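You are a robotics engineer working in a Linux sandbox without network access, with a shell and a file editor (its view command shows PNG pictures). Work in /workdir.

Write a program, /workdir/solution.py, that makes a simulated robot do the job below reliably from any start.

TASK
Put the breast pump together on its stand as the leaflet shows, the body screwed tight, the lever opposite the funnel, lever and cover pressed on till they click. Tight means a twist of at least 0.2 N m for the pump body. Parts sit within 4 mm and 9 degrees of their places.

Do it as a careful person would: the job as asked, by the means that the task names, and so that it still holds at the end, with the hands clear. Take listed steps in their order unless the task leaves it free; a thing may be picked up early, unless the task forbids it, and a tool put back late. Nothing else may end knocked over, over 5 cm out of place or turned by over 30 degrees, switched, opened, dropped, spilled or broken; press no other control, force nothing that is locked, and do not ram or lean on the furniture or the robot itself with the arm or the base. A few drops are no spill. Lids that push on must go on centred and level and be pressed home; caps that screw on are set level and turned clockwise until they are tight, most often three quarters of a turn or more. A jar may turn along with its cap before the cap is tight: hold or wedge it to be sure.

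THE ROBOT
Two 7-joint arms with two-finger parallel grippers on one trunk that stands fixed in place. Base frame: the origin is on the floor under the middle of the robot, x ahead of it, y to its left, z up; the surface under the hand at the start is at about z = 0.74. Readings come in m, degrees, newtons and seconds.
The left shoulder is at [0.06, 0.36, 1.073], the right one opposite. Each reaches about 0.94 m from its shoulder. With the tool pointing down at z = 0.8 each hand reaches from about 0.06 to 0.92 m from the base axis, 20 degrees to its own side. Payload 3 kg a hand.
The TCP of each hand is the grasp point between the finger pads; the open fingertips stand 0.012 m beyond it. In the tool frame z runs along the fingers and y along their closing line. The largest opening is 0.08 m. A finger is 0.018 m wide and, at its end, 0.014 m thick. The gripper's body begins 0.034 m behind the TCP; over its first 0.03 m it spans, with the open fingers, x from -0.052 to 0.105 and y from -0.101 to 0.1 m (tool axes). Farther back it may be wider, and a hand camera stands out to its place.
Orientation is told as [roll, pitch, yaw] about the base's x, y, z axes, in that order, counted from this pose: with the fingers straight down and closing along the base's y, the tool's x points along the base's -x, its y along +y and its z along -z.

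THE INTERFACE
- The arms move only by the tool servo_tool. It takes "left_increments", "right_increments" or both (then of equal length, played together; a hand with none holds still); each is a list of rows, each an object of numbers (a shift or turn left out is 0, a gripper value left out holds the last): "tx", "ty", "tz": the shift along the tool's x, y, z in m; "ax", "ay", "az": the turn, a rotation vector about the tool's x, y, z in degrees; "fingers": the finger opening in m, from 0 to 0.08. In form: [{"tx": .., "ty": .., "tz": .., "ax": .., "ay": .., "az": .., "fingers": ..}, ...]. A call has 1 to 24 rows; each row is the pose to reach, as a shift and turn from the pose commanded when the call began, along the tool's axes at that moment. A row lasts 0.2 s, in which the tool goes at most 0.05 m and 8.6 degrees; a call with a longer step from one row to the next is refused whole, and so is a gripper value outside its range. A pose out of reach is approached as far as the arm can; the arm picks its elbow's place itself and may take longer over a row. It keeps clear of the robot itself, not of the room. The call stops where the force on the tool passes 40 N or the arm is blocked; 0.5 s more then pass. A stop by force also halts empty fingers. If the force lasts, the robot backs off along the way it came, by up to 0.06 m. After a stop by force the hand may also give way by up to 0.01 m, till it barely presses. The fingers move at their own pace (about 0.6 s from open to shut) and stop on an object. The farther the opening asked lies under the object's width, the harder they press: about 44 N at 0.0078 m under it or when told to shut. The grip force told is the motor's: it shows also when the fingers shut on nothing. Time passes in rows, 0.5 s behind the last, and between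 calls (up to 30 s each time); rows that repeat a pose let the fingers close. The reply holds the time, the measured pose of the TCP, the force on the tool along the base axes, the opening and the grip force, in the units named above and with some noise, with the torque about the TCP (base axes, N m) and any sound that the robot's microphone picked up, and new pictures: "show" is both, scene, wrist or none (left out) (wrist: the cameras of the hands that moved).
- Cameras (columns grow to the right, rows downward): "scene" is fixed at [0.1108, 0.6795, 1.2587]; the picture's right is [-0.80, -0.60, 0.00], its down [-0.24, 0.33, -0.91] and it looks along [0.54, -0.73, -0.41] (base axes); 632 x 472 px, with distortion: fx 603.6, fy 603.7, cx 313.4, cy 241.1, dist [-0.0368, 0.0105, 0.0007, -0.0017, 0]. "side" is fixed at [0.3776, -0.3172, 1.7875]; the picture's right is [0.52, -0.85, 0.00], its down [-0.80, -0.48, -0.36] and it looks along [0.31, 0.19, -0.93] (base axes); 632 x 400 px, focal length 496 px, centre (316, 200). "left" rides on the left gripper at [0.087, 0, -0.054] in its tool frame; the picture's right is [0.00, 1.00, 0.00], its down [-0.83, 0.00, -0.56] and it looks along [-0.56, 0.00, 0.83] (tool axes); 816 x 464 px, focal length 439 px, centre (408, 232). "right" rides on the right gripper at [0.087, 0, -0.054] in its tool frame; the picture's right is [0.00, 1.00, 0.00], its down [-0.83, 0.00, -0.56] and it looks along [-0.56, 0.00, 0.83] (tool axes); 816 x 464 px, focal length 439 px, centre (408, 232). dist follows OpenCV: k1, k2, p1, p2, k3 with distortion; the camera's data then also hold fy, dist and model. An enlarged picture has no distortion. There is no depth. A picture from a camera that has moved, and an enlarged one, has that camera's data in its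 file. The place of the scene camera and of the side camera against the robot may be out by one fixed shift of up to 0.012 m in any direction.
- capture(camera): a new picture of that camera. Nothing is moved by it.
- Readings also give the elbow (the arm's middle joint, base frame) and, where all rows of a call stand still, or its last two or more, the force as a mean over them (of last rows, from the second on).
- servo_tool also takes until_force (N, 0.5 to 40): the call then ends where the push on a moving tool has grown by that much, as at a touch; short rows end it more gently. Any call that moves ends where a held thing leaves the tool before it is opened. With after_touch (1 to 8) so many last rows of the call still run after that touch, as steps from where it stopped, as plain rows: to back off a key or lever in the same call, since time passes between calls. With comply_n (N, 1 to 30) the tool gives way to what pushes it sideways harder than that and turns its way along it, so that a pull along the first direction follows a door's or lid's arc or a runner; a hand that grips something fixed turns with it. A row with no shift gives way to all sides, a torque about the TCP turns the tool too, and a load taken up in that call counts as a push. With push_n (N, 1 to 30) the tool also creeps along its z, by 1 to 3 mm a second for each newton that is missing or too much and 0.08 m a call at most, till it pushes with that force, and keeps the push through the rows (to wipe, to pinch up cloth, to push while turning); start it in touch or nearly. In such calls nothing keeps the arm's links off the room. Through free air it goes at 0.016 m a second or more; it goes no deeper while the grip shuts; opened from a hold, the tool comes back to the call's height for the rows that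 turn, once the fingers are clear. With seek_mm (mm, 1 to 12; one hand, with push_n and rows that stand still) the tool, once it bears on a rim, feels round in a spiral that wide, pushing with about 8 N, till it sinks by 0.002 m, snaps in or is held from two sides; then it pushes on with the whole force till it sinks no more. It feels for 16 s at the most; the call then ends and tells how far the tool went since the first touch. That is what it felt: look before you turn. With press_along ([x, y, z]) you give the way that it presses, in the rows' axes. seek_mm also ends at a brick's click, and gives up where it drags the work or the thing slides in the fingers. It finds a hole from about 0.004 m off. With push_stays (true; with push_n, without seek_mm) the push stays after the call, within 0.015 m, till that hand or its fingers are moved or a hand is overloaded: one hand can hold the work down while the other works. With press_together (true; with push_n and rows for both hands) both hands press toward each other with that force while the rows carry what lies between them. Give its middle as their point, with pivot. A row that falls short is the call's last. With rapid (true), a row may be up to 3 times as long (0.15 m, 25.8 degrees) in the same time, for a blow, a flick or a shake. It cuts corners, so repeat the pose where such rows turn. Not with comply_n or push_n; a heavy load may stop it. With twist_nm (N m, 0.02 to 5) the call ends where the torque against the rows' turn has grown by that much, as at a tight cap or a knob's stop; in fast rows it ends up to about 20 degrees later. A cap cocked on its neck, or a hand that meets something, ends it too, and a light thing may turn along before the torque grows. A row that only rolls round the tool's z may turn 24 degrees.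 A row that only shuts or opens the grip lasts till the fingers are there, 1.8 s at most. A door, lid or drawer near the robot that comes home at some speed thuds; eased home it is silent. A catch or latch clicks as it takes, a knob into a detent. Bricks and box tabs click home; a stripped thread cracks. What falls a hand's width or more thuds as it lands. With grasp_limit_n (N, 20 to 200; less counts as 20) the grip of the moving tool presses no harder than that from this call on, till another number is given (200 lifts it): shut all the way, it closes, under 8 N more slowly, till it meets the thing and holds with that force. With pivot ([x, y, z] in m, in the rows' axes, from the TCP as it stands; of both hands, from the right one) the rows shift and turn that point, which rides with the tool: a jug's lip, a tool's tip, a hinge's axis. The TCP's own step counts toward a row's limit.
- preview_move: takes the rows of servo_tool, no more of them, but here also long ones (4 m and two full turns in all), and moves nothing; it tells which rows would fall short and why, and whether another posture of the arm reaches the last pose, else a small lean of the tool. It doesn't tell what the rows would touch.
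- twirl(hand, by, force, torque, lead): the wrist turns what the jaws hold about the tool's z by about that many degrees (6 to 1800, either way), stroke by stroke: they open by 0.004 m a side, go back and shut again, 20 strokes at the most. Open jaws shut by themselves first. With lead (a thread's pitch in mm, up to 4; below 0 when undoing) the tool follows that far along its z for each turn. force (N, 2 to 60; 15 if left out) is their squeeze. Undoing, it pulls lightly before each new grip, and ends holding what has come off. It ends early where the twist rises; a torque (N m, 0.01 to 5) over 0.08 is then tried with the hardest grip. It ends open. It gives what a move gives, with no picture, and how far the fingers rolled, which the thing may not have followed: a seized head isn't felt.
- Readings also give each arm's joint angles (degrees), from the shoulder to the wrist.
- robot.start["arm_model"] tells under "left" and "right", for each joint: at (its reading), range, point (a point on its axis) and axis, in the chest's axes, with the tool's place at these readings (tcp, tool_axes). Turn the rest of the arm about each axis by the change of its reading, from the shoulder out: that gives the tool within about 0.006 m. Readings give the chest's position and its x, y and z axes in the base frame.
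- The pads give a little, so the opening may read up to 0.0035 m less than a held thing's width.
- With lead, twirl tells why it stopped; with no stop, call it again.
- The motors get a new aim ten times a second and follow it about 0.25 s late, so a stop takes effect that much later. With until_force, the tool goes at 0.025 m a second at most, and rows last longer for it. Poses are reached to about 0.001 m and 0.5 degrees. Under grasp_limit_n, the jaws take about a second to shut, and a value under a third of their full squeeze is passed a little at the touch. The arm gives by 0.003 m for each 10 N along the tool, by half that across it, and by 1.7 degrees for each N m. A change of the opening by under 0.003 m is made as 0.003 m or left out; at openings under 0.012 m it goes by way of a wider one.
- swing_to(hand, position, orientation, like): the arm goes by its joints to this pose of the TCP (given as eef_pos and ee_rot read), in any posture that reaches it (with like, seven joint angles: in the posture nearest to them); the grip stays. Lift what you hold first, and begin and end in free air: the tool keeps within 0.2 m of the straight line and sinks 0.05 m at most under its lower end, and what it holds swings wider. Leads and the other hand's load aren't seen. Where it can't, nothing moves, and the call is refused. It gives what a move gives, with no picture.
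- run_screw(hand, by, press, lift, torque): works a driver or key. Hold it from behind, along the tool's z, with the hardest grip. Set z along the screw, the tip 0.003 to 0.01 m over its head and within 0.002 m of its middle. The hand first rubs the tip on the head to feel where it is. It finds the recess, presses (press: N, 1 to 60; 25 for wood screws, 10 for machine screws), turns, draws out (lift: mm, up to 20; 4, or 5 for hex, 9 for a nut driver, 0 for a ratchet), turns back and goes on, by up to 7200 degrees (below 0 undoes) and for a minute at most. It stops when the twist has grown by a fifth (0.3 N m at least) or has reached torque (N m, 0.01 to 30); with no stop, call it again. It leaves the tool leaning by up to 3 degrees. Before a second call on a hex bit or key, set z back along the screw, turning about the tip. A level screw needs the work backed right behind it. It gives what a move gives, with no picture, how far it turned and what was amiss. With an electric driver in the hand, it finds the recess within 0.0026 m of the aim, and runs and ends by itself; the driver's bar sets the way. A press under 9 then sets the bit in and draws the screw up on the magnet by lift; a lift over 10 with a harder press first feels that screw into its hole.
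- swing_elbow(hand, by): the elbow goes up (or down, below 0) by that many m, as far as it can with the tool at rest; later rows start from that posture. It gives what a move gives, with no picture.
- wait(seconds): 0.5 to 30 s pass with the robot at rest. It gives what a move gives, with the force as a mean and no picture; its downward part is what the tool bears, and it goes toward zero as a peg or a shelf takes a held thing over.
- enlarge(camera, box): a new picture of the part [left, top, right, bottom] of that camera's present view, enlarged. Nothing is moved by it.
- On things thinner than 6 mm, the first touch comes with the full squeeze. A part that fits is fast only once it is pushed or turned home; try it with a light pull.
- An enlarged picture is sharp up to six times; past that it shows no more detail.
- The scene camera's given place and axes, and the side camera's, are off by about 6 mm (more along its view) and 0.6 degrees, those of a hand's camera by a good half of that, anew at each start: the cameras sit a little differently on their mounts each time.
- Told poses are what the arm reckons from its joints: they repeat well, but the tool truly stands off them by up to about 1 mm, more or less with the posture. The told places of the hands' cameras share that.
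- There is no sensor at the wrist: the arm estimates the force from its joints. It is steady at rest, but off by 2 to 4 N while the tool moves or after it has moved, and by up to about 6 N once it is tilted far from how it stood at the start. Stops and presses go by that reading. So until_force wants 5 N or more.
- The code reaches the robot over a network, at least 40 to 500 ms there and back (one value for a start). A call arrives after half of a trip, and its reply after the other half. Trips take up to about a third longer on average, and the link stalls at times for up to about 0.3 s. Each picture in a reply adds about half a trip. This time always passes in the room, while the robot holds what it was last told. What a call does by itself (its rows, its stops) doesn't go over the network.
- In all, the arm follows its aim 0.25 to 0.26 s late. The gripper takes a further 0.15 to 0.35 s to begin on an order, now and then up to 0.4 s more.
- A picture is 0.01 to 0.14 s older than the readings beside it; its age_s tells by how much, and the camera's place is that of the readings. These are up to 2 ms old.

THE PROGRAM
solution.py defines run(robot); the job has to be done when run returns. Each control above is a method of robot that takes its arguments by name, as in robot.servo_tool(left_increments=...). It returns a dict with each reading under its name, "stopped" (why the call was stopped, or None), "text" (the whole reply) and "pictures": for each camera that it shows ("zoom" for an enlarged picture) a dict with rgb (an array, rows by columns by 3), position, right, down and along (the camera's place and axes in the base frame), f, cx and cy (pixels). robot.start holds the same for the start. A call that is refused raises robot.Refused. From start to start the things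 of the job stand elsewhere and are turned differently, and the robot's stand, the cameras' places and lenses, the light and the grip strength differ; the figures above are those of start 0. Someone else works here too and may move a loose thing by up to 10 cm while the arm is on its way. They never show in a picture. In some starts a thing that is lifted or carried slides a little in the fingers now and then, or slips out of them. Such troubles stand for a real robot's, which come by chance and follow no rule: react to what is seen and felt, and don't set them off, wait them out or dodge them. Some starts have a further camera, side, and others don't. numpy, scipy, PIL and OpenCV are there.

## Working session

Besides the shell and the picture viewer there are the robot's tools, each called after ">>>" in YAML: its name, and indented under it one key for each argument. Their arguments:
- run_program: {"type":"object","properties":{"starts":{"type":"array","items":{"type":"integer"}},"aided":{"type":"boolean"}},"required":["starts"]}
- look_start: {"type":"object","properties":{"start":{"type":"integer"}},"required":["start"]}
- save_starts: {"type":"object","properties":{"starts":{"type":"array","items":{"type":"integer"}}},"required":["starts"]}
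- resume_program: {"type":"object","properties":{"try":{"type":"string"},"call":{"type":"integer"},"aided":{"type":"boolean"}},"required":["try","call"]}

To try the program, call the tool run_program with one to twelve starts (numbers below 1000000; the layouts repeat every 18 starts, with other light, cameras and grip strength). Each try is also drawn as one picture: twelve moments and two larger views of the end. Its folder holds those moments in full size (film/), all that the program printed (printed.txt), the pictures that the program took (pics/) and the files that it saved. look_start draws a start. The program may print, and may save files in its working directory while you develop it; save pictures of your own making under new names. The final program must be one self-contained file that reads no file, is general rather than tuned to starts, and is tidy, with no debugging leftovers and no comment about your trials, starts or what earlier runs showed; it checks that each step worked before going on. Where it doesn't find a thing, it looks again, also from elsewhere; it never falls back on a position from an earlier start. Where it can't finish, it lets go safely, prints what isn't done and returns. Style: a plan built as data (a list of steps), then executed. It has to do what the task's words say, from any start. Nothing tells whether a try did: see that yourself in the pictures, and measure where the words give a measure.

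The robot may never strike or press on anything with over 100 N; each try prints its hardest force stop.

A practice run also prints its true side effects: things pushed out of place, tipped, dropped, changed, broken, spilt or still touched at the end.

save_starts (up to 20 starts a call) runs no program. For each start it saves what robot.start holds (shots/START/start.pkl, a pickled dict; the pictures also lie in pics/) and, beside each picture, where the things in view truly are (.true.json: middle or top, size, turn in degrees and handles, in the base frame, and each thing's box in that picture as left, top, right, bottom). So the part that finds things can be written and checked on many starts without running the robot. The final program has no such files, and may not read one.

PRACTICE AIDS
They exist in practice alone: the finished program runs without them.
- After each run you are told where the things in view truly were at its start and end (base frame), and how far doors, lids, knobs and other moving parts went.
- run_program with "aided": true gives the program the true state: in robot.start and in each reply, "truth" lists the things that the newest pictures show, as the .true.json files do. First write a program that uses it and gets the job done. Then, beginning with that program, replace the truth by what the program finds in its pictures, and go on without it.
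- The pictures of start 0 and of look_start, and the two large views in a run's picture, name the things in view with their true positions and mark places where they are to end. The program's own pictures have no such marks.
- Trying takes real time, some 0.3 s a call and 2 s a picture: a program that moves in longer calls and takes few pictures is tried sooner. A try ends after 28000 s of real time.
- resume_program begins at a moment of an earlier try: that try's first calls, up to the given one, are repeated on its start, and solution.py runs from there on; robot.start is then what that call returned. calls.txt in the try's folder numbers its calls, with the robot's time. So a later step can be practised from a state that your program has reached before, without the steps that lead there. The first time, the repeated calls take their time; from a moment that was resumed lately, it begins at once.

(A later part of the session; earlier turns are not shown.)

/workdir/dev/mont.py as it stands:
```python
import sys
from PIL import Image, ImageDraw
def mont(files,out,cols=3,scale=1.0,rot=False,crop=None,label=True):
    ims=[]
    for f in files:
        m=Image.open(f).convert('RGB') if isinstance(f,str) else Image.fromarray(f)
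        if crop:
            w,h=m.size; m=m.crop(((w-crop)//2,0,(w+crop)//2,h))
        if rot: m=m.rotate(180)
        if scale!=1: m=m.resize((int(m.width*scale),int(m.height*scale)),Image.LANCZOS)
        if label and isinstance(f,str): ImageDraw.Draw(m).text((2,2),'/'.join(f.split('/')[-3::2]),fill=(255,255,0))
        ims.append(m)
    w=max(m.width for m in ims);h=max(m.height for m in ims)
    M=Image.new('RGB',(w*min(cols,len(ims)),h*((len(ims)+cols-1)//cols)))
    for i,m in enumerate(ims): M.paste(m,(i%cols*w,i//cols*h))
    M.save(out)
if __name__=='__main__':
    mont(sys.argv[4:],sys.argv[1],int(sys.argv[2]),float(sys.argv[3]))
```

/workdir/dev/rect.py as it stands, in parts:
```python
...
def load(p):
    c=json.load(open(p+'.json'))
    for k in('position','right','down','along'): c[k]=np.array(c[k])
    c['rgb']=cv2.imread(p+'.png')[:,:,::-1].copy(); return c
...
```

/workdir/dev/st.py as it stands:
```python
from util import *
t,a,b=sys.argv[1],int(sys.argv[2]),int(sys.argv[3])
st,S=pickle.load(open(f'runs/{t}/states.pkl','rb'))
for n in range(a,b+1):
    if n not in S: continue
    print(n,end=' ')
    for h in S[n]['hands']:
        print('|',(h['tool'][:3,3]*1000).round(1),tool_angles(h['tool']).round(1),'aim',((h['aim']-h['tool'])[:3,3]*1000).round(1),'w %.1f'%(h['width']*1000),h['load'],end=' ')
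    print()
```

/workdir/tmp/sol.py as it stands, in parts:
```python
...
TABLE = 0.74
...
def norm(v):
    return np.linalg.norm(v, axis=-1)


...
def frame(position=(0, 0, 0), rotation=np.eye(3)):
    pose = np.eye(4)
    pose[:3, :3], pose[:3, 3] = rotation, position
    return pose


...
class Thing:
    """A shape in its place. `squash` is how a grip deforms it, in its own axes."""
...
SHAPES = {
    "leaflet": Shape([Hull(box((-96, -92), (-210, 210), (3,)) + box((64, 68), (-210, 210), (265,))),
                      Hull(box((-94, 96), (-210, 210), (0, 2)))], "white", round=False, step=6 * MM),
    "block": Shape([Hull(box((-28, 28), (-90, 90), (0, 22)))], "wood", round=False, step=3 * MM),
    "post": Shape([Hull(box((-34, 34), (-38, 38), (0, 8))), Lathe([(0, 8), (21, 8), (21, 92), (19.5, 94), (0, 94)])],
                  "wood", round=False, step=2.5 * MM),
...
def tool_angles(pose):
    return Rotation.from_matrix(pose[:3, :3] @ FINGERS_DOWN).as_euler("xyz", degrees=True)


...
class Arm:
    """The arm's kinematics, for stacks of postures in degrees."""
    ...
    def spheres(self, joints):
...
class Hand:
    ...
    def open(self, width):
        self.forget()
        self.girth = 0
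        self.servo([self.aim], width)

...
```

View /workdir/tmp/a.png

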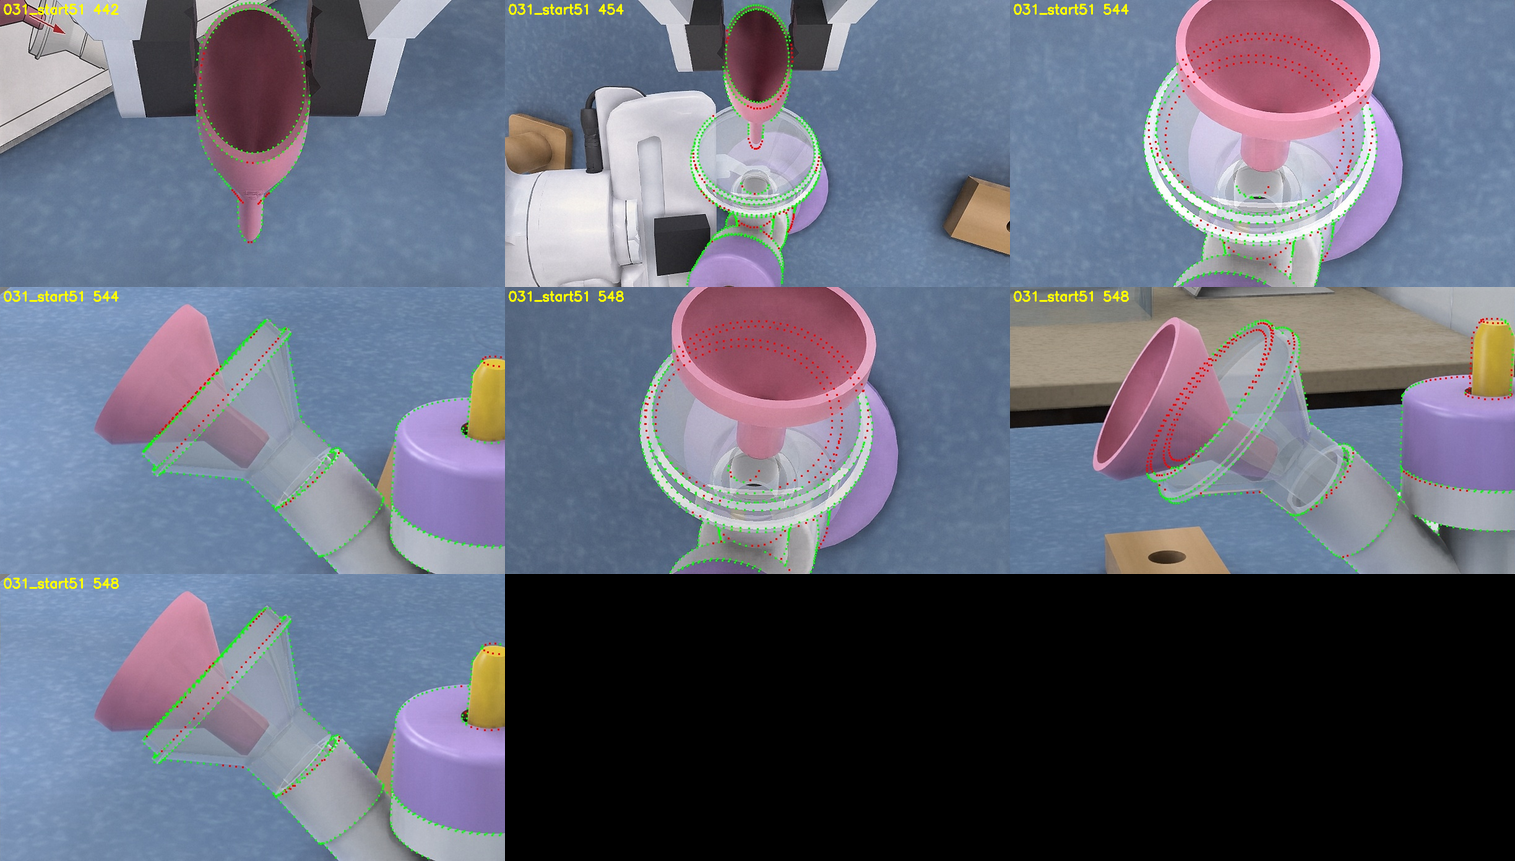

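```bash
cd /workdir && cat src/d_find.py; sed -n 1,120p src/a_geometry.py
```

```text
# ------------------------------------------------------------------ finding things on the table

# Red against blue, and green against both, as logarithms counted from the table's own hue.
HUES = {"table": (0, 0), "white": (0.3, 0), "purple": (0.17, -0.5), "yellow": (1.5, 0.9), "green": (0.07, 0.5),
        "pink": (0.75, -0.7), "wood": (0.92, 0.11)}
LABEL = {colour: k + 1 for k, colour in enumerate(HUES)}
CELL, CORNER, CELLS = 3 * MM, np.array([0.15, -0.84]), (350, 560)
LEVELS = np.arange(2, 120, 5) * MM
LEDGES = (0, 0, 8, 22)  # a fallen part lies mostly on the table, else on a foot plate or the block


def silhouette(view, things, border=5):
    mask = np.zeros(view.size[::-1], np.uint8)
    for thing, chunk in ((thing, chunk) for thing in things for chunk in thing.shape.chunks):
        pixels, depth = view.project(carry(thing.pose, chunk))
        if (depth > 0.01).sum() > 2:
            cv2.fillConvexPoly(mask, cv2.convexHull(pixels[depth > 0.01].clip(-2e4, 2e4).astype(np.int32)), 1)
    return cv2.dilate(mask, np.ones((2 * border + 1,) * 2)) > 0


def map_to_view(view, height=0):
    back = inv(view.pose)
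    lens = np.array([[view.f, 0, view.middle[0]], [0, view.f, view.middle[1]], [0, 0, 1]])
    return lens @ np.c_[back[:3, :2] * CELL, spot(back, np.r_[CORNER, TABLE + height])]


def from_above(view, image, height=0):
    return cv2.warpPerspective(image, map_to_view(view, height), CELLS, flags=cv2.INTER_NEAREST | cv2.WARP_INVERSE_MAP)


def colour_labels(view):
    tones = np.log(cv2.GaussianBlur(np.asarray(view.picture["rgb"], np.float32), (0, 0), 1) + 4)
    hues = tones @ np.array([[1, -1], [0, 2], [-1, -1]], np.float32)
    hidden = silhouette(view, view.blockers)
    plain = hues[~hidden & (np.abs(hues[..., 1] - np.median(hues[::5, ::5, 1])) < 0.15)][::7]
    hues -= np.median(plain[plain[:, 0] < np.percentile(plain[:, 0], 12) + 0.17], axis=0)
    nearest = np.argmin([(hues[..., 0] - a) ** 2 + (hues[..., 1] - b) ** 2 for a, b in HUES.values()], axis=0)
    return np.where(hidden, 0, nearest + 1).astype(np.uint8)


def share_of(colours, thing, view, labels):
    """How much of a thing's place in a view has one of the colours; nothing, if too little of it shows."""
    inside = labels[ndimage.binary_erosion(silhouette(view, [thing], 0), iterations=2) & (labels > 0)]
    return np.isin(inside, [LABEL[colour] for colour in colours]).mean() if len(inside) > 150 else 0


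def vanished(thing, view, labels):
    return share_of(["table"], thing, view, labels) > 0.6


class Overview:
    """Maps of where each colour stands over the table, voted from several views."""

    def __init__(self, views):
        self.views, self.labels = views, [colour_labels(view) for view in views]
        bare = np.any([from_above(v, labels) == LABEL["table"] for v, labels in zip(views, self.labels)], axis=0)
        patches = ndimage.label(ndimage.binary_opening(bare, iterations=3))[0]
        cells = np.argwhere(patches == np.argmax(np.bincount(patches.ravel(), minlength=2)[1:]) + 1)
        self.top = np.zeros(bare.shape, np.uint8)
        if len(cells):
            cv2.fillConvexPoly(self.top, cv2.convexHull(cells[:, ::-1].astype(np.int32)), 1)
        for view, labels in zip(views, self.labels):
            beyond = cv2.warpPerspective(self.top, map_to_view(view), labels.shape[::-1]) == 0
            labels[beyond & np.isin(labels, (LABEL["white"], LABEL["wood"]))] = 0

    def leave_out(self, things):
        for view, labels in zip(self.views, self.labels):
            labels[silhouette(view, things)] = 0

    def misses(self, thing):
        """In how many views the bare table shows where a thing should be."""
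        return sum(vanished(thing, view, labels) for view, labels in zip(self.views, self.labels))

    def agreement(self, thing):
        """How well a thing's silhouettes coincide with the patches of its colour."""
        both = either = 0
        for view, labels in zip(self.views, self.labels):
            inside = silhouette(view, [thing], 0)
            near = cv2.dilate(inside.view(np.uint8), np.ones((25, 25))) > 0
            inside, coloured, bare = inside[near], labels[near] == LABEL[thing.shape.colour], labels[near] == LABEL["table"]
            both += (inside & coloured).sum()
            either += (inside & bare | coloured).sum() + 0.15 * (inside & ~bare & ~coloured).sum()
        return both / (either + 50)

    def maps(self, colour):
        layers = []
        for height in LEVELS:
            votes = np.array([from_above(view, labels, height) for view, labels in zip(self.views, self.labels)])
            yes, no = ((votes == LABEL[c]).sum(0, dtype=np.float32) for c in (colour, "table"))
            layers.append(np.minimum((yes - 2 * no) / (yes + 2 * no + 1), self.top))
        return np.array(layers)


def resting_poses(name, maps, views):
    """For each way a thing can rest, the poses whose footprints best match the maps."""
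    shape = SHAPES[name]
    most = 1 if name == "leaflet" else max(2, sum(other.colour == shape.colour for other in SHAPES.values()))
    half = int(shape.radius / CELL) + 6
    for rest in shape.rests[:1] if name in FIXTURES else shape.rests + PERCHES.get(name, []):
        levels = 1 if name in FIXTURES else np.searchsorted(LEVELS, carry(rest, shape.points)[:, 2].max())
        plan = np.pad(maps[:levels].max(0), half)
        best, chosen = np.full(maps[0].shape, -1, np.float32), np.zeros(maps[0].shape)
        for spin in np.arange(0, 1 if shape.round and abs(rest[2, 2]) > 0.999 else 360, min(15, 1 / shape.radius)):
            print_ = np.zeros((2 * half + 1,) * 2, np.uint8)
            cells = (carry(turn(Z, spin) @ rest, shape.points)[:, :2] / CELL).round().astype(int) + half
            print_[cells[:, 1], cells[:, 0]] = 1
            gap = np.ones((int(3 * shape.step / CELL) // 2 * 2 + 1,) * 2)
            inside = ndimage.binary_fill_holes(cv2.morphologyEx(print_, cv2.MORPH_CLOSE, gap))
            halo = ndimage.binary_dilation(inside, iterations=5) & ~ndimage.binary_dilation(inside)
            template = (inside / inside.sum() - 0.7 * halo / halo.sum()).astype(np.float32)
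            score = cv2.matchTemplate(plan, template, cv2.TM_CCORR)
            chosen[score > best] = spin
            best = np.maximum(best, score)
        peaks = np.argwhere((best == ndimage.maximum_filter(best, 13)) & (best > 0.25))
        for row, column in sorted(peaks, key=lambda peak: -best[tuple(peak)])[:most]:
            yield frame(np.r_[CORNER + CELL * np.array([column, row]), TABLE]) @ turn(Z, chosen[row, column]) @ rest


def hugging(shape, lump, eyes, count=240):
    """Poses in any attitude that keep a shape inside a lump of cells, and on the rays that saw those cells."""
    dice, inside = np.random.default_rng(len(lump)), cKDTree(lump)
    points, seen = thinned(shape.points, shape.radius / 4), dice.choice(lump, 120)
    rays = unit(seen - dice.choice(eyes, len(seen)))
    floors = TABLE + dice.choice(LEDGES, count) * MM
    poses = np.array([frame(lump.mean(0), rotation) @ frame(-points.mean(0))
                      for rotation in Rotation.from_quat(dice.normal(size=(count, 4))).as_matrix()])
    for lap in range(60):
        poses[:, 2, 3] = floors - (poses[:, 2, :3] @ shape.points.T).min(1)
        moved, rows = carry(poses, points), np.arange(len(poses))[:, None]
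        along = moved @ rays.T - (seen * rays).sum(1)
        nearest = ((moved ** 2).sum(2, keepdims=True) - 2 * moved @ seen.T - along ** 2).argmin(1)
        on_rays = seen + along[rows, nearest, np.arange(len(seen)), None] * rays
        starts = np.hstack([moved, moved[rows, nearest]])
        pulls, middles = np.hstack([lump[inside.query(moved)[1]], on_rays]) - starts, starts.mean(1)
        arms = starts - middles[:, None]
        steps = np.c_[2 * pulls.mean(1) * (1, 1, 0), 3 * np.cross(arms, pulls).sum(1) / (arms ** 2).sum((1, 2))[:, None]]
        order = np.argsort((pulls ** 2).sum((1, 2)))[:max(count - 7 * lap, 40)]
        poses, floors = np.array([twist(steps[k], middles[k]) @ poses[k] for k in order]), floors[order]
    attitudes = poses[:, :3, 2 * shape.round:] * (1, 1, 1, 25)[2 * shape.round:]
    alike = np.abs(attitudes - attitudes[:, None]).max((2, 3)) < 0.17
    return poses[~np.tril(alike, -1).any(1)][:8]


def tumbled_poses(name, maps, views):
    """Poses for a part that may have fallen anyhow, at the weightiest lumps of its colour."""
    yield from resting_poses(name, maps, views)
    lumps = ndimage.label(maps > 0.45)[0]
    weights = np.bincount(lumps[LEVELS < 0.04].ravel(), np.maximum(maps[LEVELS < 0.04].ravel() - 0.45, 0) ** 2)
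    for number in np.argsort(-weights)[:min(3, (weights > 0.5).sum())]:
        level, row, column = np.nonzero((lumps == number) & (maps > maps[lumps == number].max() - 0.2))
        lump = np.c_[CORNER + CELL * np.c_[column, row], TABLE + LEVELS[level]]
        eyes = [view.pose[:3, 3] for view in views if view.covers(view.project(lump.mean(0))[0]).any()]
        if eyes and name not in FIXTURES:
            yield from hugging(SHAPES[name], lump, eyes)


def resting_slack(thing):
    return STANDING if abs(thing.pose[2, 2]) > 0.999 else LYING


def find(names, guesses, least, overview, known):
    """Looks for the named things. Each goes where its outline fits best and nothing fits better."""
    maps, offers, found = {}, [], {}
    overview.leave_out(known)
    for name in names:
        shape = SHAPES[name]
        if shape.colour not in maps:
            maps[shape.colour] = overview.maps(shape.colour)
        for pose in guesses(name, maps[shape.colour], overview.views):
            thing = Thing(shape, pose)
            traces = fit([([thing], resting_slack(thing))], overview.views, known, 10 * MM, spacing=2)
            thing.dbg = (support(traces, [thing]), overview.agreement(thing))  # dev
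            offers.append((support(traces, [thing]) + overview.agreement(thing), name, thing))
    for merit, name, thing in sorted(offers, key=lambda offer: -offer[0]):
        taken = any((other.distance(thing.points) < 2 * MM).mean() > 0.1 for other in found.values())
        if merit > least and name not in found and not taken:
            found[name] = thing
    log("find", [(name, thing.dbg, found.get(name) is thing) for merit, name, thing in offers if merit > 1.2 or found.get(name) is thing])
    return found


"""Puts the breast pump together on its stand.

The parts are known by their shapes. Both hand cameras survey the table, and the outlines of the
shapes are fitted to the pictures. Grasps, hand-overs and arm postures are chosen by testing
candidates for reach and clearance. PLAN, at the end of the file, lists the leaflet's steps.
Lengths are in metres, except in the tables of shapes, where they are in millimetres.
"""
import itertools
from contextlib import suppress
from dataclasses import dataclass, field
from functools import cache, cached_property

import cv2
import numpy as np
from scipy import ndimage
from scipy.sparse.csgraph import dijkstra
from scipy.spatial import ConvexHull, cKDTree
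from scipy.spatial.transform import Rotation

MM = 1e-3
DEG = np.pi / 180
TABLE = 0.74
X, Y, Z = np.eye(3)


# ------------------------------------------------------------------ frames

def norm(v):
    return np.linalg.norm(v, axis=-1)


def unit(v):
    return v / np.maximum(norm(v), 1e-12)[..., None]


def frame(position=(0, 0, 0), rotation=np.eye(3)):
    pose = np.eye(4)
    pose[:3, :3], pose[:3, 3] = rotation, position
    return pose


def turn(axis, degrees, about=(0, 0, 0)):
    rotation = Rotation.from_rotvec(np.asarray(axis, float) * degrees * DEG).as_matrix()
    return frame(about - rotation @ about, rotation)


def twist(six, about=(0, 0, 0)):
    """A shift and a rotation vector (radians) about a point, as a frame."""
    return frame(six[:3]) @ turn(six[3:], 1 / DEG, about)


def inv(pose):
    return np.linalg.inv(pose)


def carry(pose, points):
    """Points moved by one pose, or by each of a stack of poses."""
    return points @ np.swapaxes(pose[..., :3, :3], -1, -2) + pose[..., None, :3, 3]


def spot(pose, point):
    return pose[..., :3, :3] @ point + pose[..., :3, 3]


def angle(a, b):
    return np.degrees(np.arccos(np.clip((unit(a) * unit(b)).sum(-1), -1, 1)))


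def turn_onto(a, b, about=(0, 0, 0)):
    """The least turn that takes direction a to direction b."""
    axis = np.cross(a, b)
    if norm(axis) < 1e-9:
        axis = np.cross(a, X if abs(a[0]) < 0.9 else Y)
    return turn(unit(axis), angle(a, b), about)


def upright(pose):
    return turn_onto(pose[:3, 2], Z, pose[:3, 3]) @ pose


def difference(start, end):
    """Shift and rotation vector (degrees) from one pose to another, in the first one's axes."""
    step = inv(start) @ end
    return step[:3, 3], Rotation.from_matrix(step[:3, :3]).as_rotvec(degrees=True)


def bearing(direction):
    return np.degrees(np.arctan2(direction[..., 1], direction[..., 0]))


def wrap(degrees):
    return (degrees + 180) % 360 - 180


def fractions(length, step):
    count = max(1, int(round(length / step)))
    return (np.arange(count) + 0.5) / count


# ------------------------------------------------------------------ solids

class Lathe:
    """A profile of (radius, height) pairs, counter-clockwise, swept round the z axis."""

    def __init__(self, profile, place=np.eye(4), rings=True):
        self.profile = np.array(profile, float) * MM
        self.place, self.back, self.rings = place, inv(place), rings
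        self.side = np.roll(self.profile, -1, 0) - self.profile
        self.normal = unit(self.side[:, ::-1] * [1, -1])

    def distance(self, points):
        local = carry(self.back, points)
        r = np.hypot(local[..., 0], local[..., 1])[..., None] - self.profile[:, 0] + 1e-9
        z = local[..., 2, None] - self.profile[:, 1]
        dr, dz = self.side.T
        along = np.clip((r * dr + z * dz) / (dr * dr + dz * dz), 0, 1)
        crossed = ((z >= 0) != (z >= dz)) & ((r * dz - z * dr) * dz < 0)
        return np.hypot(r - along * dr, z - along * dz).min(-1) * (1 - 2 * (crossed.sum(-1) % 2))

    def surface(self, step):
```

```bash
cd /workdir && grep -n "^#456" runs/031_start51/log.txt | cut -c1-900; sed -n 454,458p runs/031_start51/calls.txt | cut -c1-400; python3 dev/st.py 031_start51 453 458; cat dev/build.py; ls dev
```

```text
220:#456 785s TEXT servo_tool stopped in row 12 (left hand): the force on the tool changed by as much as was asked; the commanded pose now lies on the row's line, as far along as the tool got
221:#456 785s push 6.87 0 give 0 [0.2 2.2 11.2] 33.1
222:#456 785s pushed 0 [13 5.8 0.9]
454 779.5 s enlarge
455 781.1 s servo_tool
456 784.6 s servo_tool
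457 786.6 s servo_tool
458 788.0 s servo_tool
453 | [515.3 -50.5 963.3] [  17.9   50.1 -151.7] aim [ 0.4  0.1 -0.3] w 21.0 ['cushion'] | [649.3 -47.3 815.5] [ -0.1 -63.1 102.5] aim [-0.2 -0.1  0.1] w 48.6 [] 
454 | [515.3 -50.5 963.3] [  17.9   50.1 -151.7] aim [ 0.4  0.1 -0.3] w 21.0 ['cushion'] | [649.3 -47.3 815.5] [ -0.1 -63.1 102.5] aim [-0.2 -0.1  0.1] w 48.6 [] 
455 | [516.2 -49.3 962. ] [  17.8   50.  -151.8] aim [-0.2 -0.7  0.5] w 21.0 ['cushion'] | [649.2 -47.4 815.5] [  0.  -63.1 102.4] aim [-0.1  0.   0.1] w 48.6 [] 
456 | [543.4 -49.5 946.1] [  18.2   50.7 -151.3] aim [0. 0. 0.] w 33.1 ['cushion'] | [651.1 -48.8 815.2] [ -1.7 -63.  104. ] aim [0. 0. 0.] w 48.5 [] 
457 | [541.6 -48.6 941.1] [  17.4   49.9 -152. ] aim [ 1.8 -0.9  5. ] w 0.0 [] | [651.5 -48.6 814.7] [ -0.1 -63.  102.4] aim [-0.4 -0.2  0.5] w 48.5 [] 
458 | [539.6 -48.2 938.9] [  17.1   49.4 -152.4] aim [ 2.  -0.4  2.2] w 0.0 [] | [651.3 -48.5 814.7] [ -1.4 -62.8 103.5] aim [-0.2 -0.3  0.5] w 48.5 [] 
"""build.py [-r try call] [-e experiment.py] | final"""
import sys,glob,pickle,base64,zlib,re
src=''.join(open(f).read() for f in sorted(glob.glob('/workdir/src/[a-z]_*.py'))); a=sys.argv[1:]
if a==['final']:
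    src=''.join(l for l in src.splitlines(True) if not re.match(r'\s*log\(',l) and not l.rstrip().endswith('# dev'))
else:
    src+=open('/workdir/dev/tail.py').read()
    if '-r' in a:
        t,n=a[a.index('-r')+1],int(a[a.index('-r')+2]); st,S=pickle.load(open(f'/workdir/runs/{t}/states.pkl','rb'))
        src+='RESUME = pickle.loads(zlib.decompress(base64.b64decode(%r)))\n'%base64.b64encode(zlib.compress(pickle.dumps(dict(start=st,state=S[n],n=n))))
    if '-e' in a: src+=open(a[a.index('-e')+1]).read()
compile(src,'s','exec'); open('/workdir/solution.py','w').write(src); print(len(src.splitlines()),'lines')
base0.py
build.py
collect.py
drop.py
dry.py
e1.py
e2.py
e_.py
ed.py
lg.sh
mont.py
rect.py
rg.sh
see.py
st.py
sum.sh
t1.py
t10.py
t11.py
t12.py
t13.py
t14.py
t15.py
t16.py
t17.py
t18.py
t19.py
t2.py
t20.py
t21.py
t22.py
t23.py
t24.py
t25.py
t26.py
t27.py
t28.py
t29.py
t3.py
t30.py
t4.py
t5.py
t6.py
t7.py
t8.py
t9.py
tail.py
util.py
v1.py
v2.py
v3.py
v4.py
x1.py
x2.py
x3.py
x4.py
```

```bash
cd /workdir && grep -n "SETBACK" runs/031_start53/log.txt | head; grep -v ' find (' runs/031_start53/log.txt | awk '/STEP insert lever 1/{f=1} f{print; if(++n>24) exit}' | cut -c1-700; cat dev/st.py; cat dev/tail.py
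```

```text
165:#370 551s SETBACK the lever has slipped out of the fingers
175:#419 637s SETBACK the right hand met something on its way to a part
218:#467 718s SETBACK the right hand met something on its way to a part
261:#515 800s SETBACK the right hand met something on its way to a part
304:#563 884s SETBACK the right hand met something on its way to a part
347:#611 966s SETBACK the right hand met something on its way to a part
390:#659 1050s SETBACK the right hand met something on its way to a part
433:#707 1132s SETBACK the right hand met something on its way to a part
#413 606s STEP insert lever 1
#413 606s fetch lever right 12.5 0.0228 [27.6 6.7 11.4] [-0.79 -0.61 -0] (1.02 1.24)
#417 633s inspect 0.782 [718 -158.9 760.1] v417.jpg
#419 637s TEXT servo_tool the right forearm leant on something, up to 45 N / hardest press of base, trunk or arm so far: 44 N / stopped in row 8 (right hand): the arm was blocked (forearm on something outside); the commanded pose is now the measured one
#419 637s SETBACK the right hand met something on its way to a part
#420 638s TEXT servo_tool the right forearm leant on something, up to 7 N / hardest press of base, trunk or arm so far: 44 N
#421 639s TEXT servo_tool the right forearm leant on something, up to 8 N / hardest press of base, trunk or arm so far: 44 N
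#422 640s TEXT servo_tool the right forearm leant on something, up to 9 N / hardest press of base, trunk or arm so far: 44 N
#423 641s TEXT servo_tool the right forearm leant on something, up to 9 N / hardest press of base, trunk or arm so far: 44 N
#424 643s TEXT servo_tool the right forearm leant on something, up to 8 N / hardest press of base, trunk or arm so far: 44 N
#425 644s TEXT servo_tool hardest press of base, trunk or arm so far: 44 N
#426 648s TEXT swing_to hardest press of base, trunk or arm so far: 44 N
#427 648s TEXT servo_tool hardest press of base, trunk or arm so far: 44 N
#429 652s TEXT swing_to hardest press of base, trunk or arm so far: 44 N
#430 654s TEXT servo_tool hardest press of base, trunk or arm so far: 44 N
#432 656s TEXT swing_to hardest press of base, trunk or arm so far: 44 N
#433 657s TEXT servo_tool hardest press of base, trunk or arm so far: 44 N
#435 660s TEXT swing_to hardest press of base, trunk or arm so far: 44 N
#436 661s TEXT servo_tool hardest press of base, trunk or arm so far: 44 N
#438 664s TEXT swing_to hardest press of base, trunk or arm so far: 44 N
#439 664s TEXT servo_tool hardest press of base, trunk or arm so far: 44 N
#441 667s TEXT swing_to hardest press of base, trunk or arm so far: 44 N
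#442 668s TEXT servo_tool hardest press of base, trunk or arm so far: 44 N
#444 671s TEXT swing_to hardest press of base, trunk or arm so far: 44 N
#445 671s TEXT servo_tool hardest press of base, trunk or arm so far: 44 N
from util import *
t,a,b=sys.argv[1],int(sys.argv[2]),int(sys.argv[3])
st,S=pickle.load(open(f'runs/{t}/states.pkl','rb'))
for n in range(a,b+1):
    if n not in S: continue
    print(n,end=' ')
    for h in S[n]['hands']:
        print('|',(h['tool'][:3,3]*1000).round(1),tool_angles(h['tool']).round(1),'aim',((h['aim']-h['tool'])[:3,3]*1000).round(1),'w %.1f'%(h['width']*1000),h['load'],end=' ')
    print()


# ---- dev harness
import pickle, time, traceback, base64, zlib, os
np.set_printoptions(precision=2, suppress=True, linewidth=250, legacy='1.25')
_S = dict(n=0, done=0, clock=0, shots=0, t0=time.time(), job=None, states={})
_f = open('log.txt', 'w')
def _fmt(x):
    if isinstance(x, (float, np.floating)) or (isinstance(x, np.ndarray) and x.ndim == 0): return '%.3g' % x
    if isinstance(x, (list, tuple)): return '(' + ' '.join(map(_fmt, x)) + ')'
    if isinstance(x, np.ndarray): return '[' + ' '.join('%g' % round(v, 1 if abs(x).max() > 1.5 else 2) for v in x.ravel()) + ']'
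    if isinstance(x, dict): return ' '.join(k + _fmt(v) for k, v in x.items())
    return str(x)
def log(*a): print('#%d %.0fs' % (_S['n'], _S['clock']), *map(_fmt, a), file=_f, flush=True)
def shot(views, things, job):
    ims = []
    for v in views:
        im = np.array(v.picture['rgb'])
        for t in things:
            tr = Trace(t, v, list(job.things.values()), 2 * MM)
            if len(tr.local):
                for p, s in zip(tr.pixels.round().astype(int), tr.support()): im[p[1]-1:p[1]+2, p[0]-1:p[0]+2] = (0, 255, 0) if s > .4 else (255, 0, 0)
        ims.append(cv2.resize(im, (816, 464))[::-1, ::-1])
    name = 'v%03d.jpg' % _S['n']; cv2.imwrite(name, np.hstack(ims)[..., ::-1]); return name
def _state(j):
    return dict(things={n: t.pose for n, t in j.things.items()}, pump=list(j.pump), extra=dict(done=_S['done'], fitter=j.fitter and j.fitter.name, clicks=j.clicks),
                hands=[dict(aim=h.aim, tool=h.tool, width=h.width, joints=h.joints, mount=h.camera.mount, hold=h.hold, busy=h.busy, girth=h.girth, load=[n for n, t in j.things.items() if t is h.load]) for h in j.hands])
class _Robot:
    def __init__(s, r): s.r = r; s.Refused = r.Refused; s.start = r.start
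    def __getattr__(s, k):
        def f(**a):
            if _S['job']: _S['states'][_S['n']] = _state(_S['job'])
            _S['n'] += 1; r = getattr(s.r, k)(**a); _S['clock'] = r.get('clock', _S['clock']); _S['last'] = r
            ex = [l for l in r['text'].split('\n') if l and not l.startswith(('left_', 'right_', 'chest', 'clock', 'left j', 'right j', 'stops so'))]
            if k not in ('enlarge', 'capture') and (ex or r['stopped']): log('TEXT', k, ' / '.join(ex)[:400])
            return r
        return f
_init = Bench.__init__
def _new(self, robot):
    _init(self, robot); _S['job'] = self
    if RESUME:
        st = RESUME['state']; self.things = {n: Thing(SHAPES[n], p) for n, p in st['things'].items()}; self.pump = st['pump']
        _S['done'] = st['extra']['done']; self.fitter = self.hands[st['extra']['fitter'] == 'right']; self.clicks = st['extra'].get('clicks', 0)
        top = np.zeros(CELLS[::-1]); top[50:520, 50:300] = 1; self.table_top = ndimage.distance_transform_edt(top) * CELL
        for h, d in zip(self.hands, st['hands']):
            h.aim, h.camera.mount, h.hold, h.busy = d['aim'], d['mount'], d['hold'], d['busy']
            h.girth = d.get('girth', 0); h.load = self.things[d['load'][0]] if d['load'] else None
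        self.call('wait', seconds=0.5)
Bench.__init__ = _new
_run = run
def run(robot):
    r = _Robot(robot); _S['aided'] = 'truth' in robot.start
    if RESUME:
        r.start = RESUME['start']; _S['n'] = RESUME['n']
        for h in ('left', 'right'): r.start['pictures'][h]['rgb'] = np.zeros((464, 816, 3), np.uint8)
    try: (EXPERIMENT or _run)(r)
    except BaseException: log(traceback.format_exc()); print(traceback.format_exc().split('\n')[-2])
    if _S['job']: _S['states'][_S['n']] = _state(_S['job'])
    st = {k: v for k, v in r.start.items() if k not in ('pictures', 'truth', 'text')}
    st['pictures'] = {h: {k: v for k, v in r.start['pictures'][h].items() if k != 'rgb'} for h in ('left', 'right')}
    pickle.dump((st, _S['states']), open('states.pkl', 'wb')); log('END real', time.time() - _S['t0'], 'cpu', time.process_time())
RESUME = None
EXPERIMENT = None
def tru(job, *names, cam='scene'):
    if not _S.get('aided'): return
    T = job.call('capture', camera=cam).get('truth')
    if T:
        T = T if isinstance(T, dict) else {t['name']: t for t in T}
        log('TRUTH', *[(k.split()[-1], np.array(t['centre']) * 1000, t.get('yaw'), t.get('tilt')) for k, t in T.items() if k.split()[-1] in names])
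    return T
```

```bash
cd /workdir && cat dev/util.py; cat > dev/t31.py <<'E'
from util import *
st,S=pickle.load(open('runs/031_start53/states.pkl','rb'))
arm=Arm(st['arm_model']['right'],frame(st['chest position'],np.transpose(st['chest axes'])))
for n in (415,417,418,419):
    s=S[n]; h=s['hands'][1]; print(n,h['joints'],h['tool'][:3,3],tool_angles(h['tool']))
    sp=arm.spheres(h['joints'][None])[0]
    for k,(p,r) in enumerate(zip(sp,Arm.RADII)):
        d={nm:norm(Thing(SHAPES[nm],ps).points-p).min()-r for nm,ps in s['things'].items()}; d['table']=p[2]-TABLE-r
        nm=min(d,key=d.get)
        if n==419 or d[nm]<0.05: print('   ',k,p.round(3),r,nm,round(d[nm]*1000))
print(st['arm_model']['right'])
E
python3 dev/t31.py
```

```text
import sys,glob,pickle,types,json,time
sys.path.insert(0,'/workdir/dev')
from mont import mont
import rect
def source(pat='[a-y]_*.py'): return ''.join(open(f).read() for f in sorted(glob.glob('/workdir/src/'+pat)))
open('/workdir/tmp/sol.py','w').write(source()+'\nLOG=[]\ndef log(*a): LOG.append(a)\n'); sys.path.insert(0,'/workdir/tmp')
import sol
from sol import *
np.set_printoptions(precision=2,suppress=True,linewidth=200)
HANDS=('left','right')
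def short(n): return n.split()[-1]
def truth(s): return {short(k):v for k,v in rect.truth(s%18).items()}
def draw(view,things,others=(),up=1,crop=None):
    im=cv2.resize(np.ascontiguousarray(view.picture['rgb']),None,fx=up,fy=up,interpolation=cv2.INTER_CUBIC)
    P=[]
    for t in things:
        tr=Trace(t,view,list(things)+list(others),2*MM)
        if not len(tr.local): continue
        for p,s in zip(tr.pixels,tr.support()):
            q=((p+.5)*up-.5).round().astype(int); im[q[1]:q[1]+2,q[0]:q[0]+2]=(0,255,0) if s>.4 else (255,0,0);P.append(q)
    if crop and P:
        c=(np.min(P,0)+np.max(P,0))/2; h=max(np.ptp(P,axis=0).max()*1.15,40)
        im=cv2.resize(cv2.getRectSubPix(im,(int(h),int(h)),tuple(map(float,c))),(crop,crop),interpolation=cv2.INTER_AREA if h>crop else cv2.INTER_CUBIC)
    return im
def true_poses(n,t):
    sh=SHAPES[n]; c=np.array(t['centre'])
    if t['tilt']<3:
        yaw=t['yaw']+(180 if n=='body' else 90)
        T=turn(Z,yaw); p=c-spot(T,sh.centre); p[2]=t['foot_top_z'][0]; return [frame(p)@T]
    out=[]
    for r in sh.rests:
        if abs(angle(r[:3,2],Z)-t['tilt'])<8:
            for flip in ((180,) if n=='body' else (0,180)):
                T=turn(Z,t['yaw']+flip-bearing(r[:3,0]))@r; out.append(frame([c[0],c[1],TABLE])@T)
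    return out
def tool_of(r,h): return frame(r[h+'_eef_pos'],Rotation.from_euler('xyz',r[h+'_ee_rot'],degrees=True).as_matrix()@np.diag([-1.,1,-1]))
def load9(s):
    out=pickle.load(open(f'runs/009_start{s}/survey.pkl','rb'));Zs,F=pickle.load(open(f'runs/009_start{s}/zooms.pkl','rb'))
    for z in Zs+F: z[-1]['rgb']=cv2.imdecode(z[-1]['rgb'],1)
    return out,Zs,F
def loadb(s):
    P,M,N=pickle.load(open('tmp/bundle.pkl','rb'))[s]
    out,Zs,F=load9(s); cams={h:Camera(M[h]) for h in HANDS}
    th={n:Thing(SHAPES[n],p) for n,p in P.items()}
    zv=[(short(n),View(p,cams[h],fingers(tool_of(out[k],h),.08))) for k,h,n,p in Zs]
    for (n,v),g in zip(zv,N): v.nudge=g
    wide=[View(out[k]['pictures'][h],cams[h],fingers(tool_of(out[k],h),.08)) for k in range(1,5) for h in HANDS]
    return th,zv,wide,cams,out,F
def world(s):
    T=truth(s); W={n:Thing(SHAPES[n],true_poses(n,t)[0]) for n,t in T.items()}
    if 'leaflet' not in W: W['leaflet']=Thing(SHAPES['leaflet'],frame((.97,.1,TABLE)))
    return W
def replay(t):
    """call number -> picture dict, and the states"""
    st,S=pickle.load(open(f'runs/{t}/states.pkl','rb'))
    calls=[l.split() for l in open(f'runs/{t}/calls.txt') if l[0].isdigit()]
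    ns=[int(c[0]) for c in calls if c[3] in('enlarge','capture')]
    fs=[f for f in sorted(glob.glob(f'runs/{t}/pics/*.png'),key=lambda f:int(f.split('/')[-1].split('_')[0])) if '/000_' not in f]
    return dict(zip(ns[-len(fs):],fs)),S,st
def view_at(R,n,play=FIXED):
    P,S,st=R; d=json.load(open(P[n][:-3]+'json')); d['rgb']=cv2.imread(P[n])[...,::-1].copy(); s=S[n-1]
    k=int(np.argmin([norm(spot(h['aim'],np.array([.087,0,-.054]))-d['position']) for h in s['hands']]))
    h,o=s['hands'][k],s['hands'][1-k]
    return View(d,Camera(h['mount']),fingers(h.get('tool',h['aim']),h.get('width',.035))+gripper(o.get('tool',o['aim']),o.get('width',.035)),play)
def things_at(R,n): return {k:Thing(SHAPES[k],p) for k,p in R[1][n]['things'].items()}
def bench_at(t,n):
    st,S=pickle.load(open(f'runs/{t}/states.pkl','rb')); s=S[n]
    for h in HANDS: st['pictures'][h]['rgb']=np.zeros((464,816,3),np.uint8)
    j=Assembly(types.SimpleNamespace(start=st,Refused=KeyError))
    j.things={k:Thing(SHAPES[k],p) for k,p in s['things'].items()}; j.pump=s['pump']
    j.fitter=j.hands[s['extra']['fitter']=='right']
    top=np.zeros(CELLS[::-1]); top[50:520,50:300]=1; j.table_top=ndimage.distance_transform_edt(top)*CELL
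    for h,d in zip(j.hands,s['hands']):
        h.aim,h.camera.mount,h.hold,h.busy,h.tool,h.width,h.joints=(d[k] for k in('aim','mount','hold','busy','tool','width','joints'))
        h.girth=d.get('girth',0); h.load=j.things[d['load'][0]] if d['load'] else None
    return j
415 [ 33.1  36.7  -4.2 104.4 -54.1  37.7 -70. ] [ 0.67 -0.08  0.84] [  1.2  35.1 144. ]
    10 [ 0.51 -0.07  1.  ] 0.058 stem 44
417 [ 33.1  36.7  -4.2 104.4 -54.1  37.7 -70. ] [ 0.67 -0.08  0.84] [  1.2  35.1 144. ]
    10 [ 0.51 -0.07  1.  ] 0.058 stem 44
418 [ 31.9  41.2  -5.2 101.6 -55.4  35.3 -69.4] [ 0.69 -0.09  0.81] [  1.2  35.1 144. ]
    10 [ 0.52 -0.09  0.97] 0.058 body 23
419 [ 30.9  44.1  -5.5  98.4 -55.4  34.1 -69.8] [ 0.7  -0.09  0.8 ] [  0.1  35.1 143.4]
    0 [ 0.06 -0.36  1.07] 0.125 table 208
    1 [ 0.15 -0.3   1.19] 0.09 stem 316
    2 [ 0.25 -0.25  1.3 ] 0.07 stem 345
    3 [ 0.3  -0.22  1.24] 0.07 stem 266
    4 [ 0.4  -0.17  1.23] 0.065 stem 225
    5 [ 0.45 -0.16  1.17] 0.065 stem 161
    6 [ 0.49 -0.14  1.11] 0.065 stem 106
    7 [ 0.54 -0.12  1.05] 0.065 stem 74
    8 [ 0.62 -0.11  1.02] 0.058 body 117
    9 [ 0.58 -0.1   0.99] 0.058 body 68
    10 [ 0.54 -0.09  0.96] 0.058 body 21
    11 [ 0.63 -0.04  0.93] 0.052000000000000005 body 105
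    12 [ 0.6  -0.02  0.98] 0.052000000000000005 body 110
{'at': [18.54, -8.82, 5.97, 133.78, 1.1, 55.0, 23.56], 'range': [[-164.0, 164.0], [-99.0, 99.0], [-164.0, 164.0], [6.0, 174.0], [-164.0, 164.0], [-33.0, 179.0], [-209.0, 119.0]], 'point': [[0.06, -0.36, 0.0], [0.06, -0.36, 0.0], [0.0141, -0.3754, 0.3123], [0.0882, -0.3415, 0.3248], [0.4187, -0.194, 0.1721], [0.4187, -0.194, 0.1721], [0.4992, -0.1585, 0.0651]], 'axis': [[0.0, 0.0, 1.0], [-0.318, 0.9481, 0.0], [-0.1453, -0.0487, 0.9882], [-0.4137, 0.9103, -0.0159], [0.7494, 0.3305, -0.5737], [-0.4037, 0.9149, -0.0003], [0.0, -0.0003, -1.0]], 'slides': [False, False, False, False, False, False, False], 'tcp': [0.4992, -0.1585, -0.0349], 'tool_axes': [[-1.0, -0.0044, 0.0], [-0.0044, 1.0, -0.0003], [0.0, -0.0003, -1.0]]}
```

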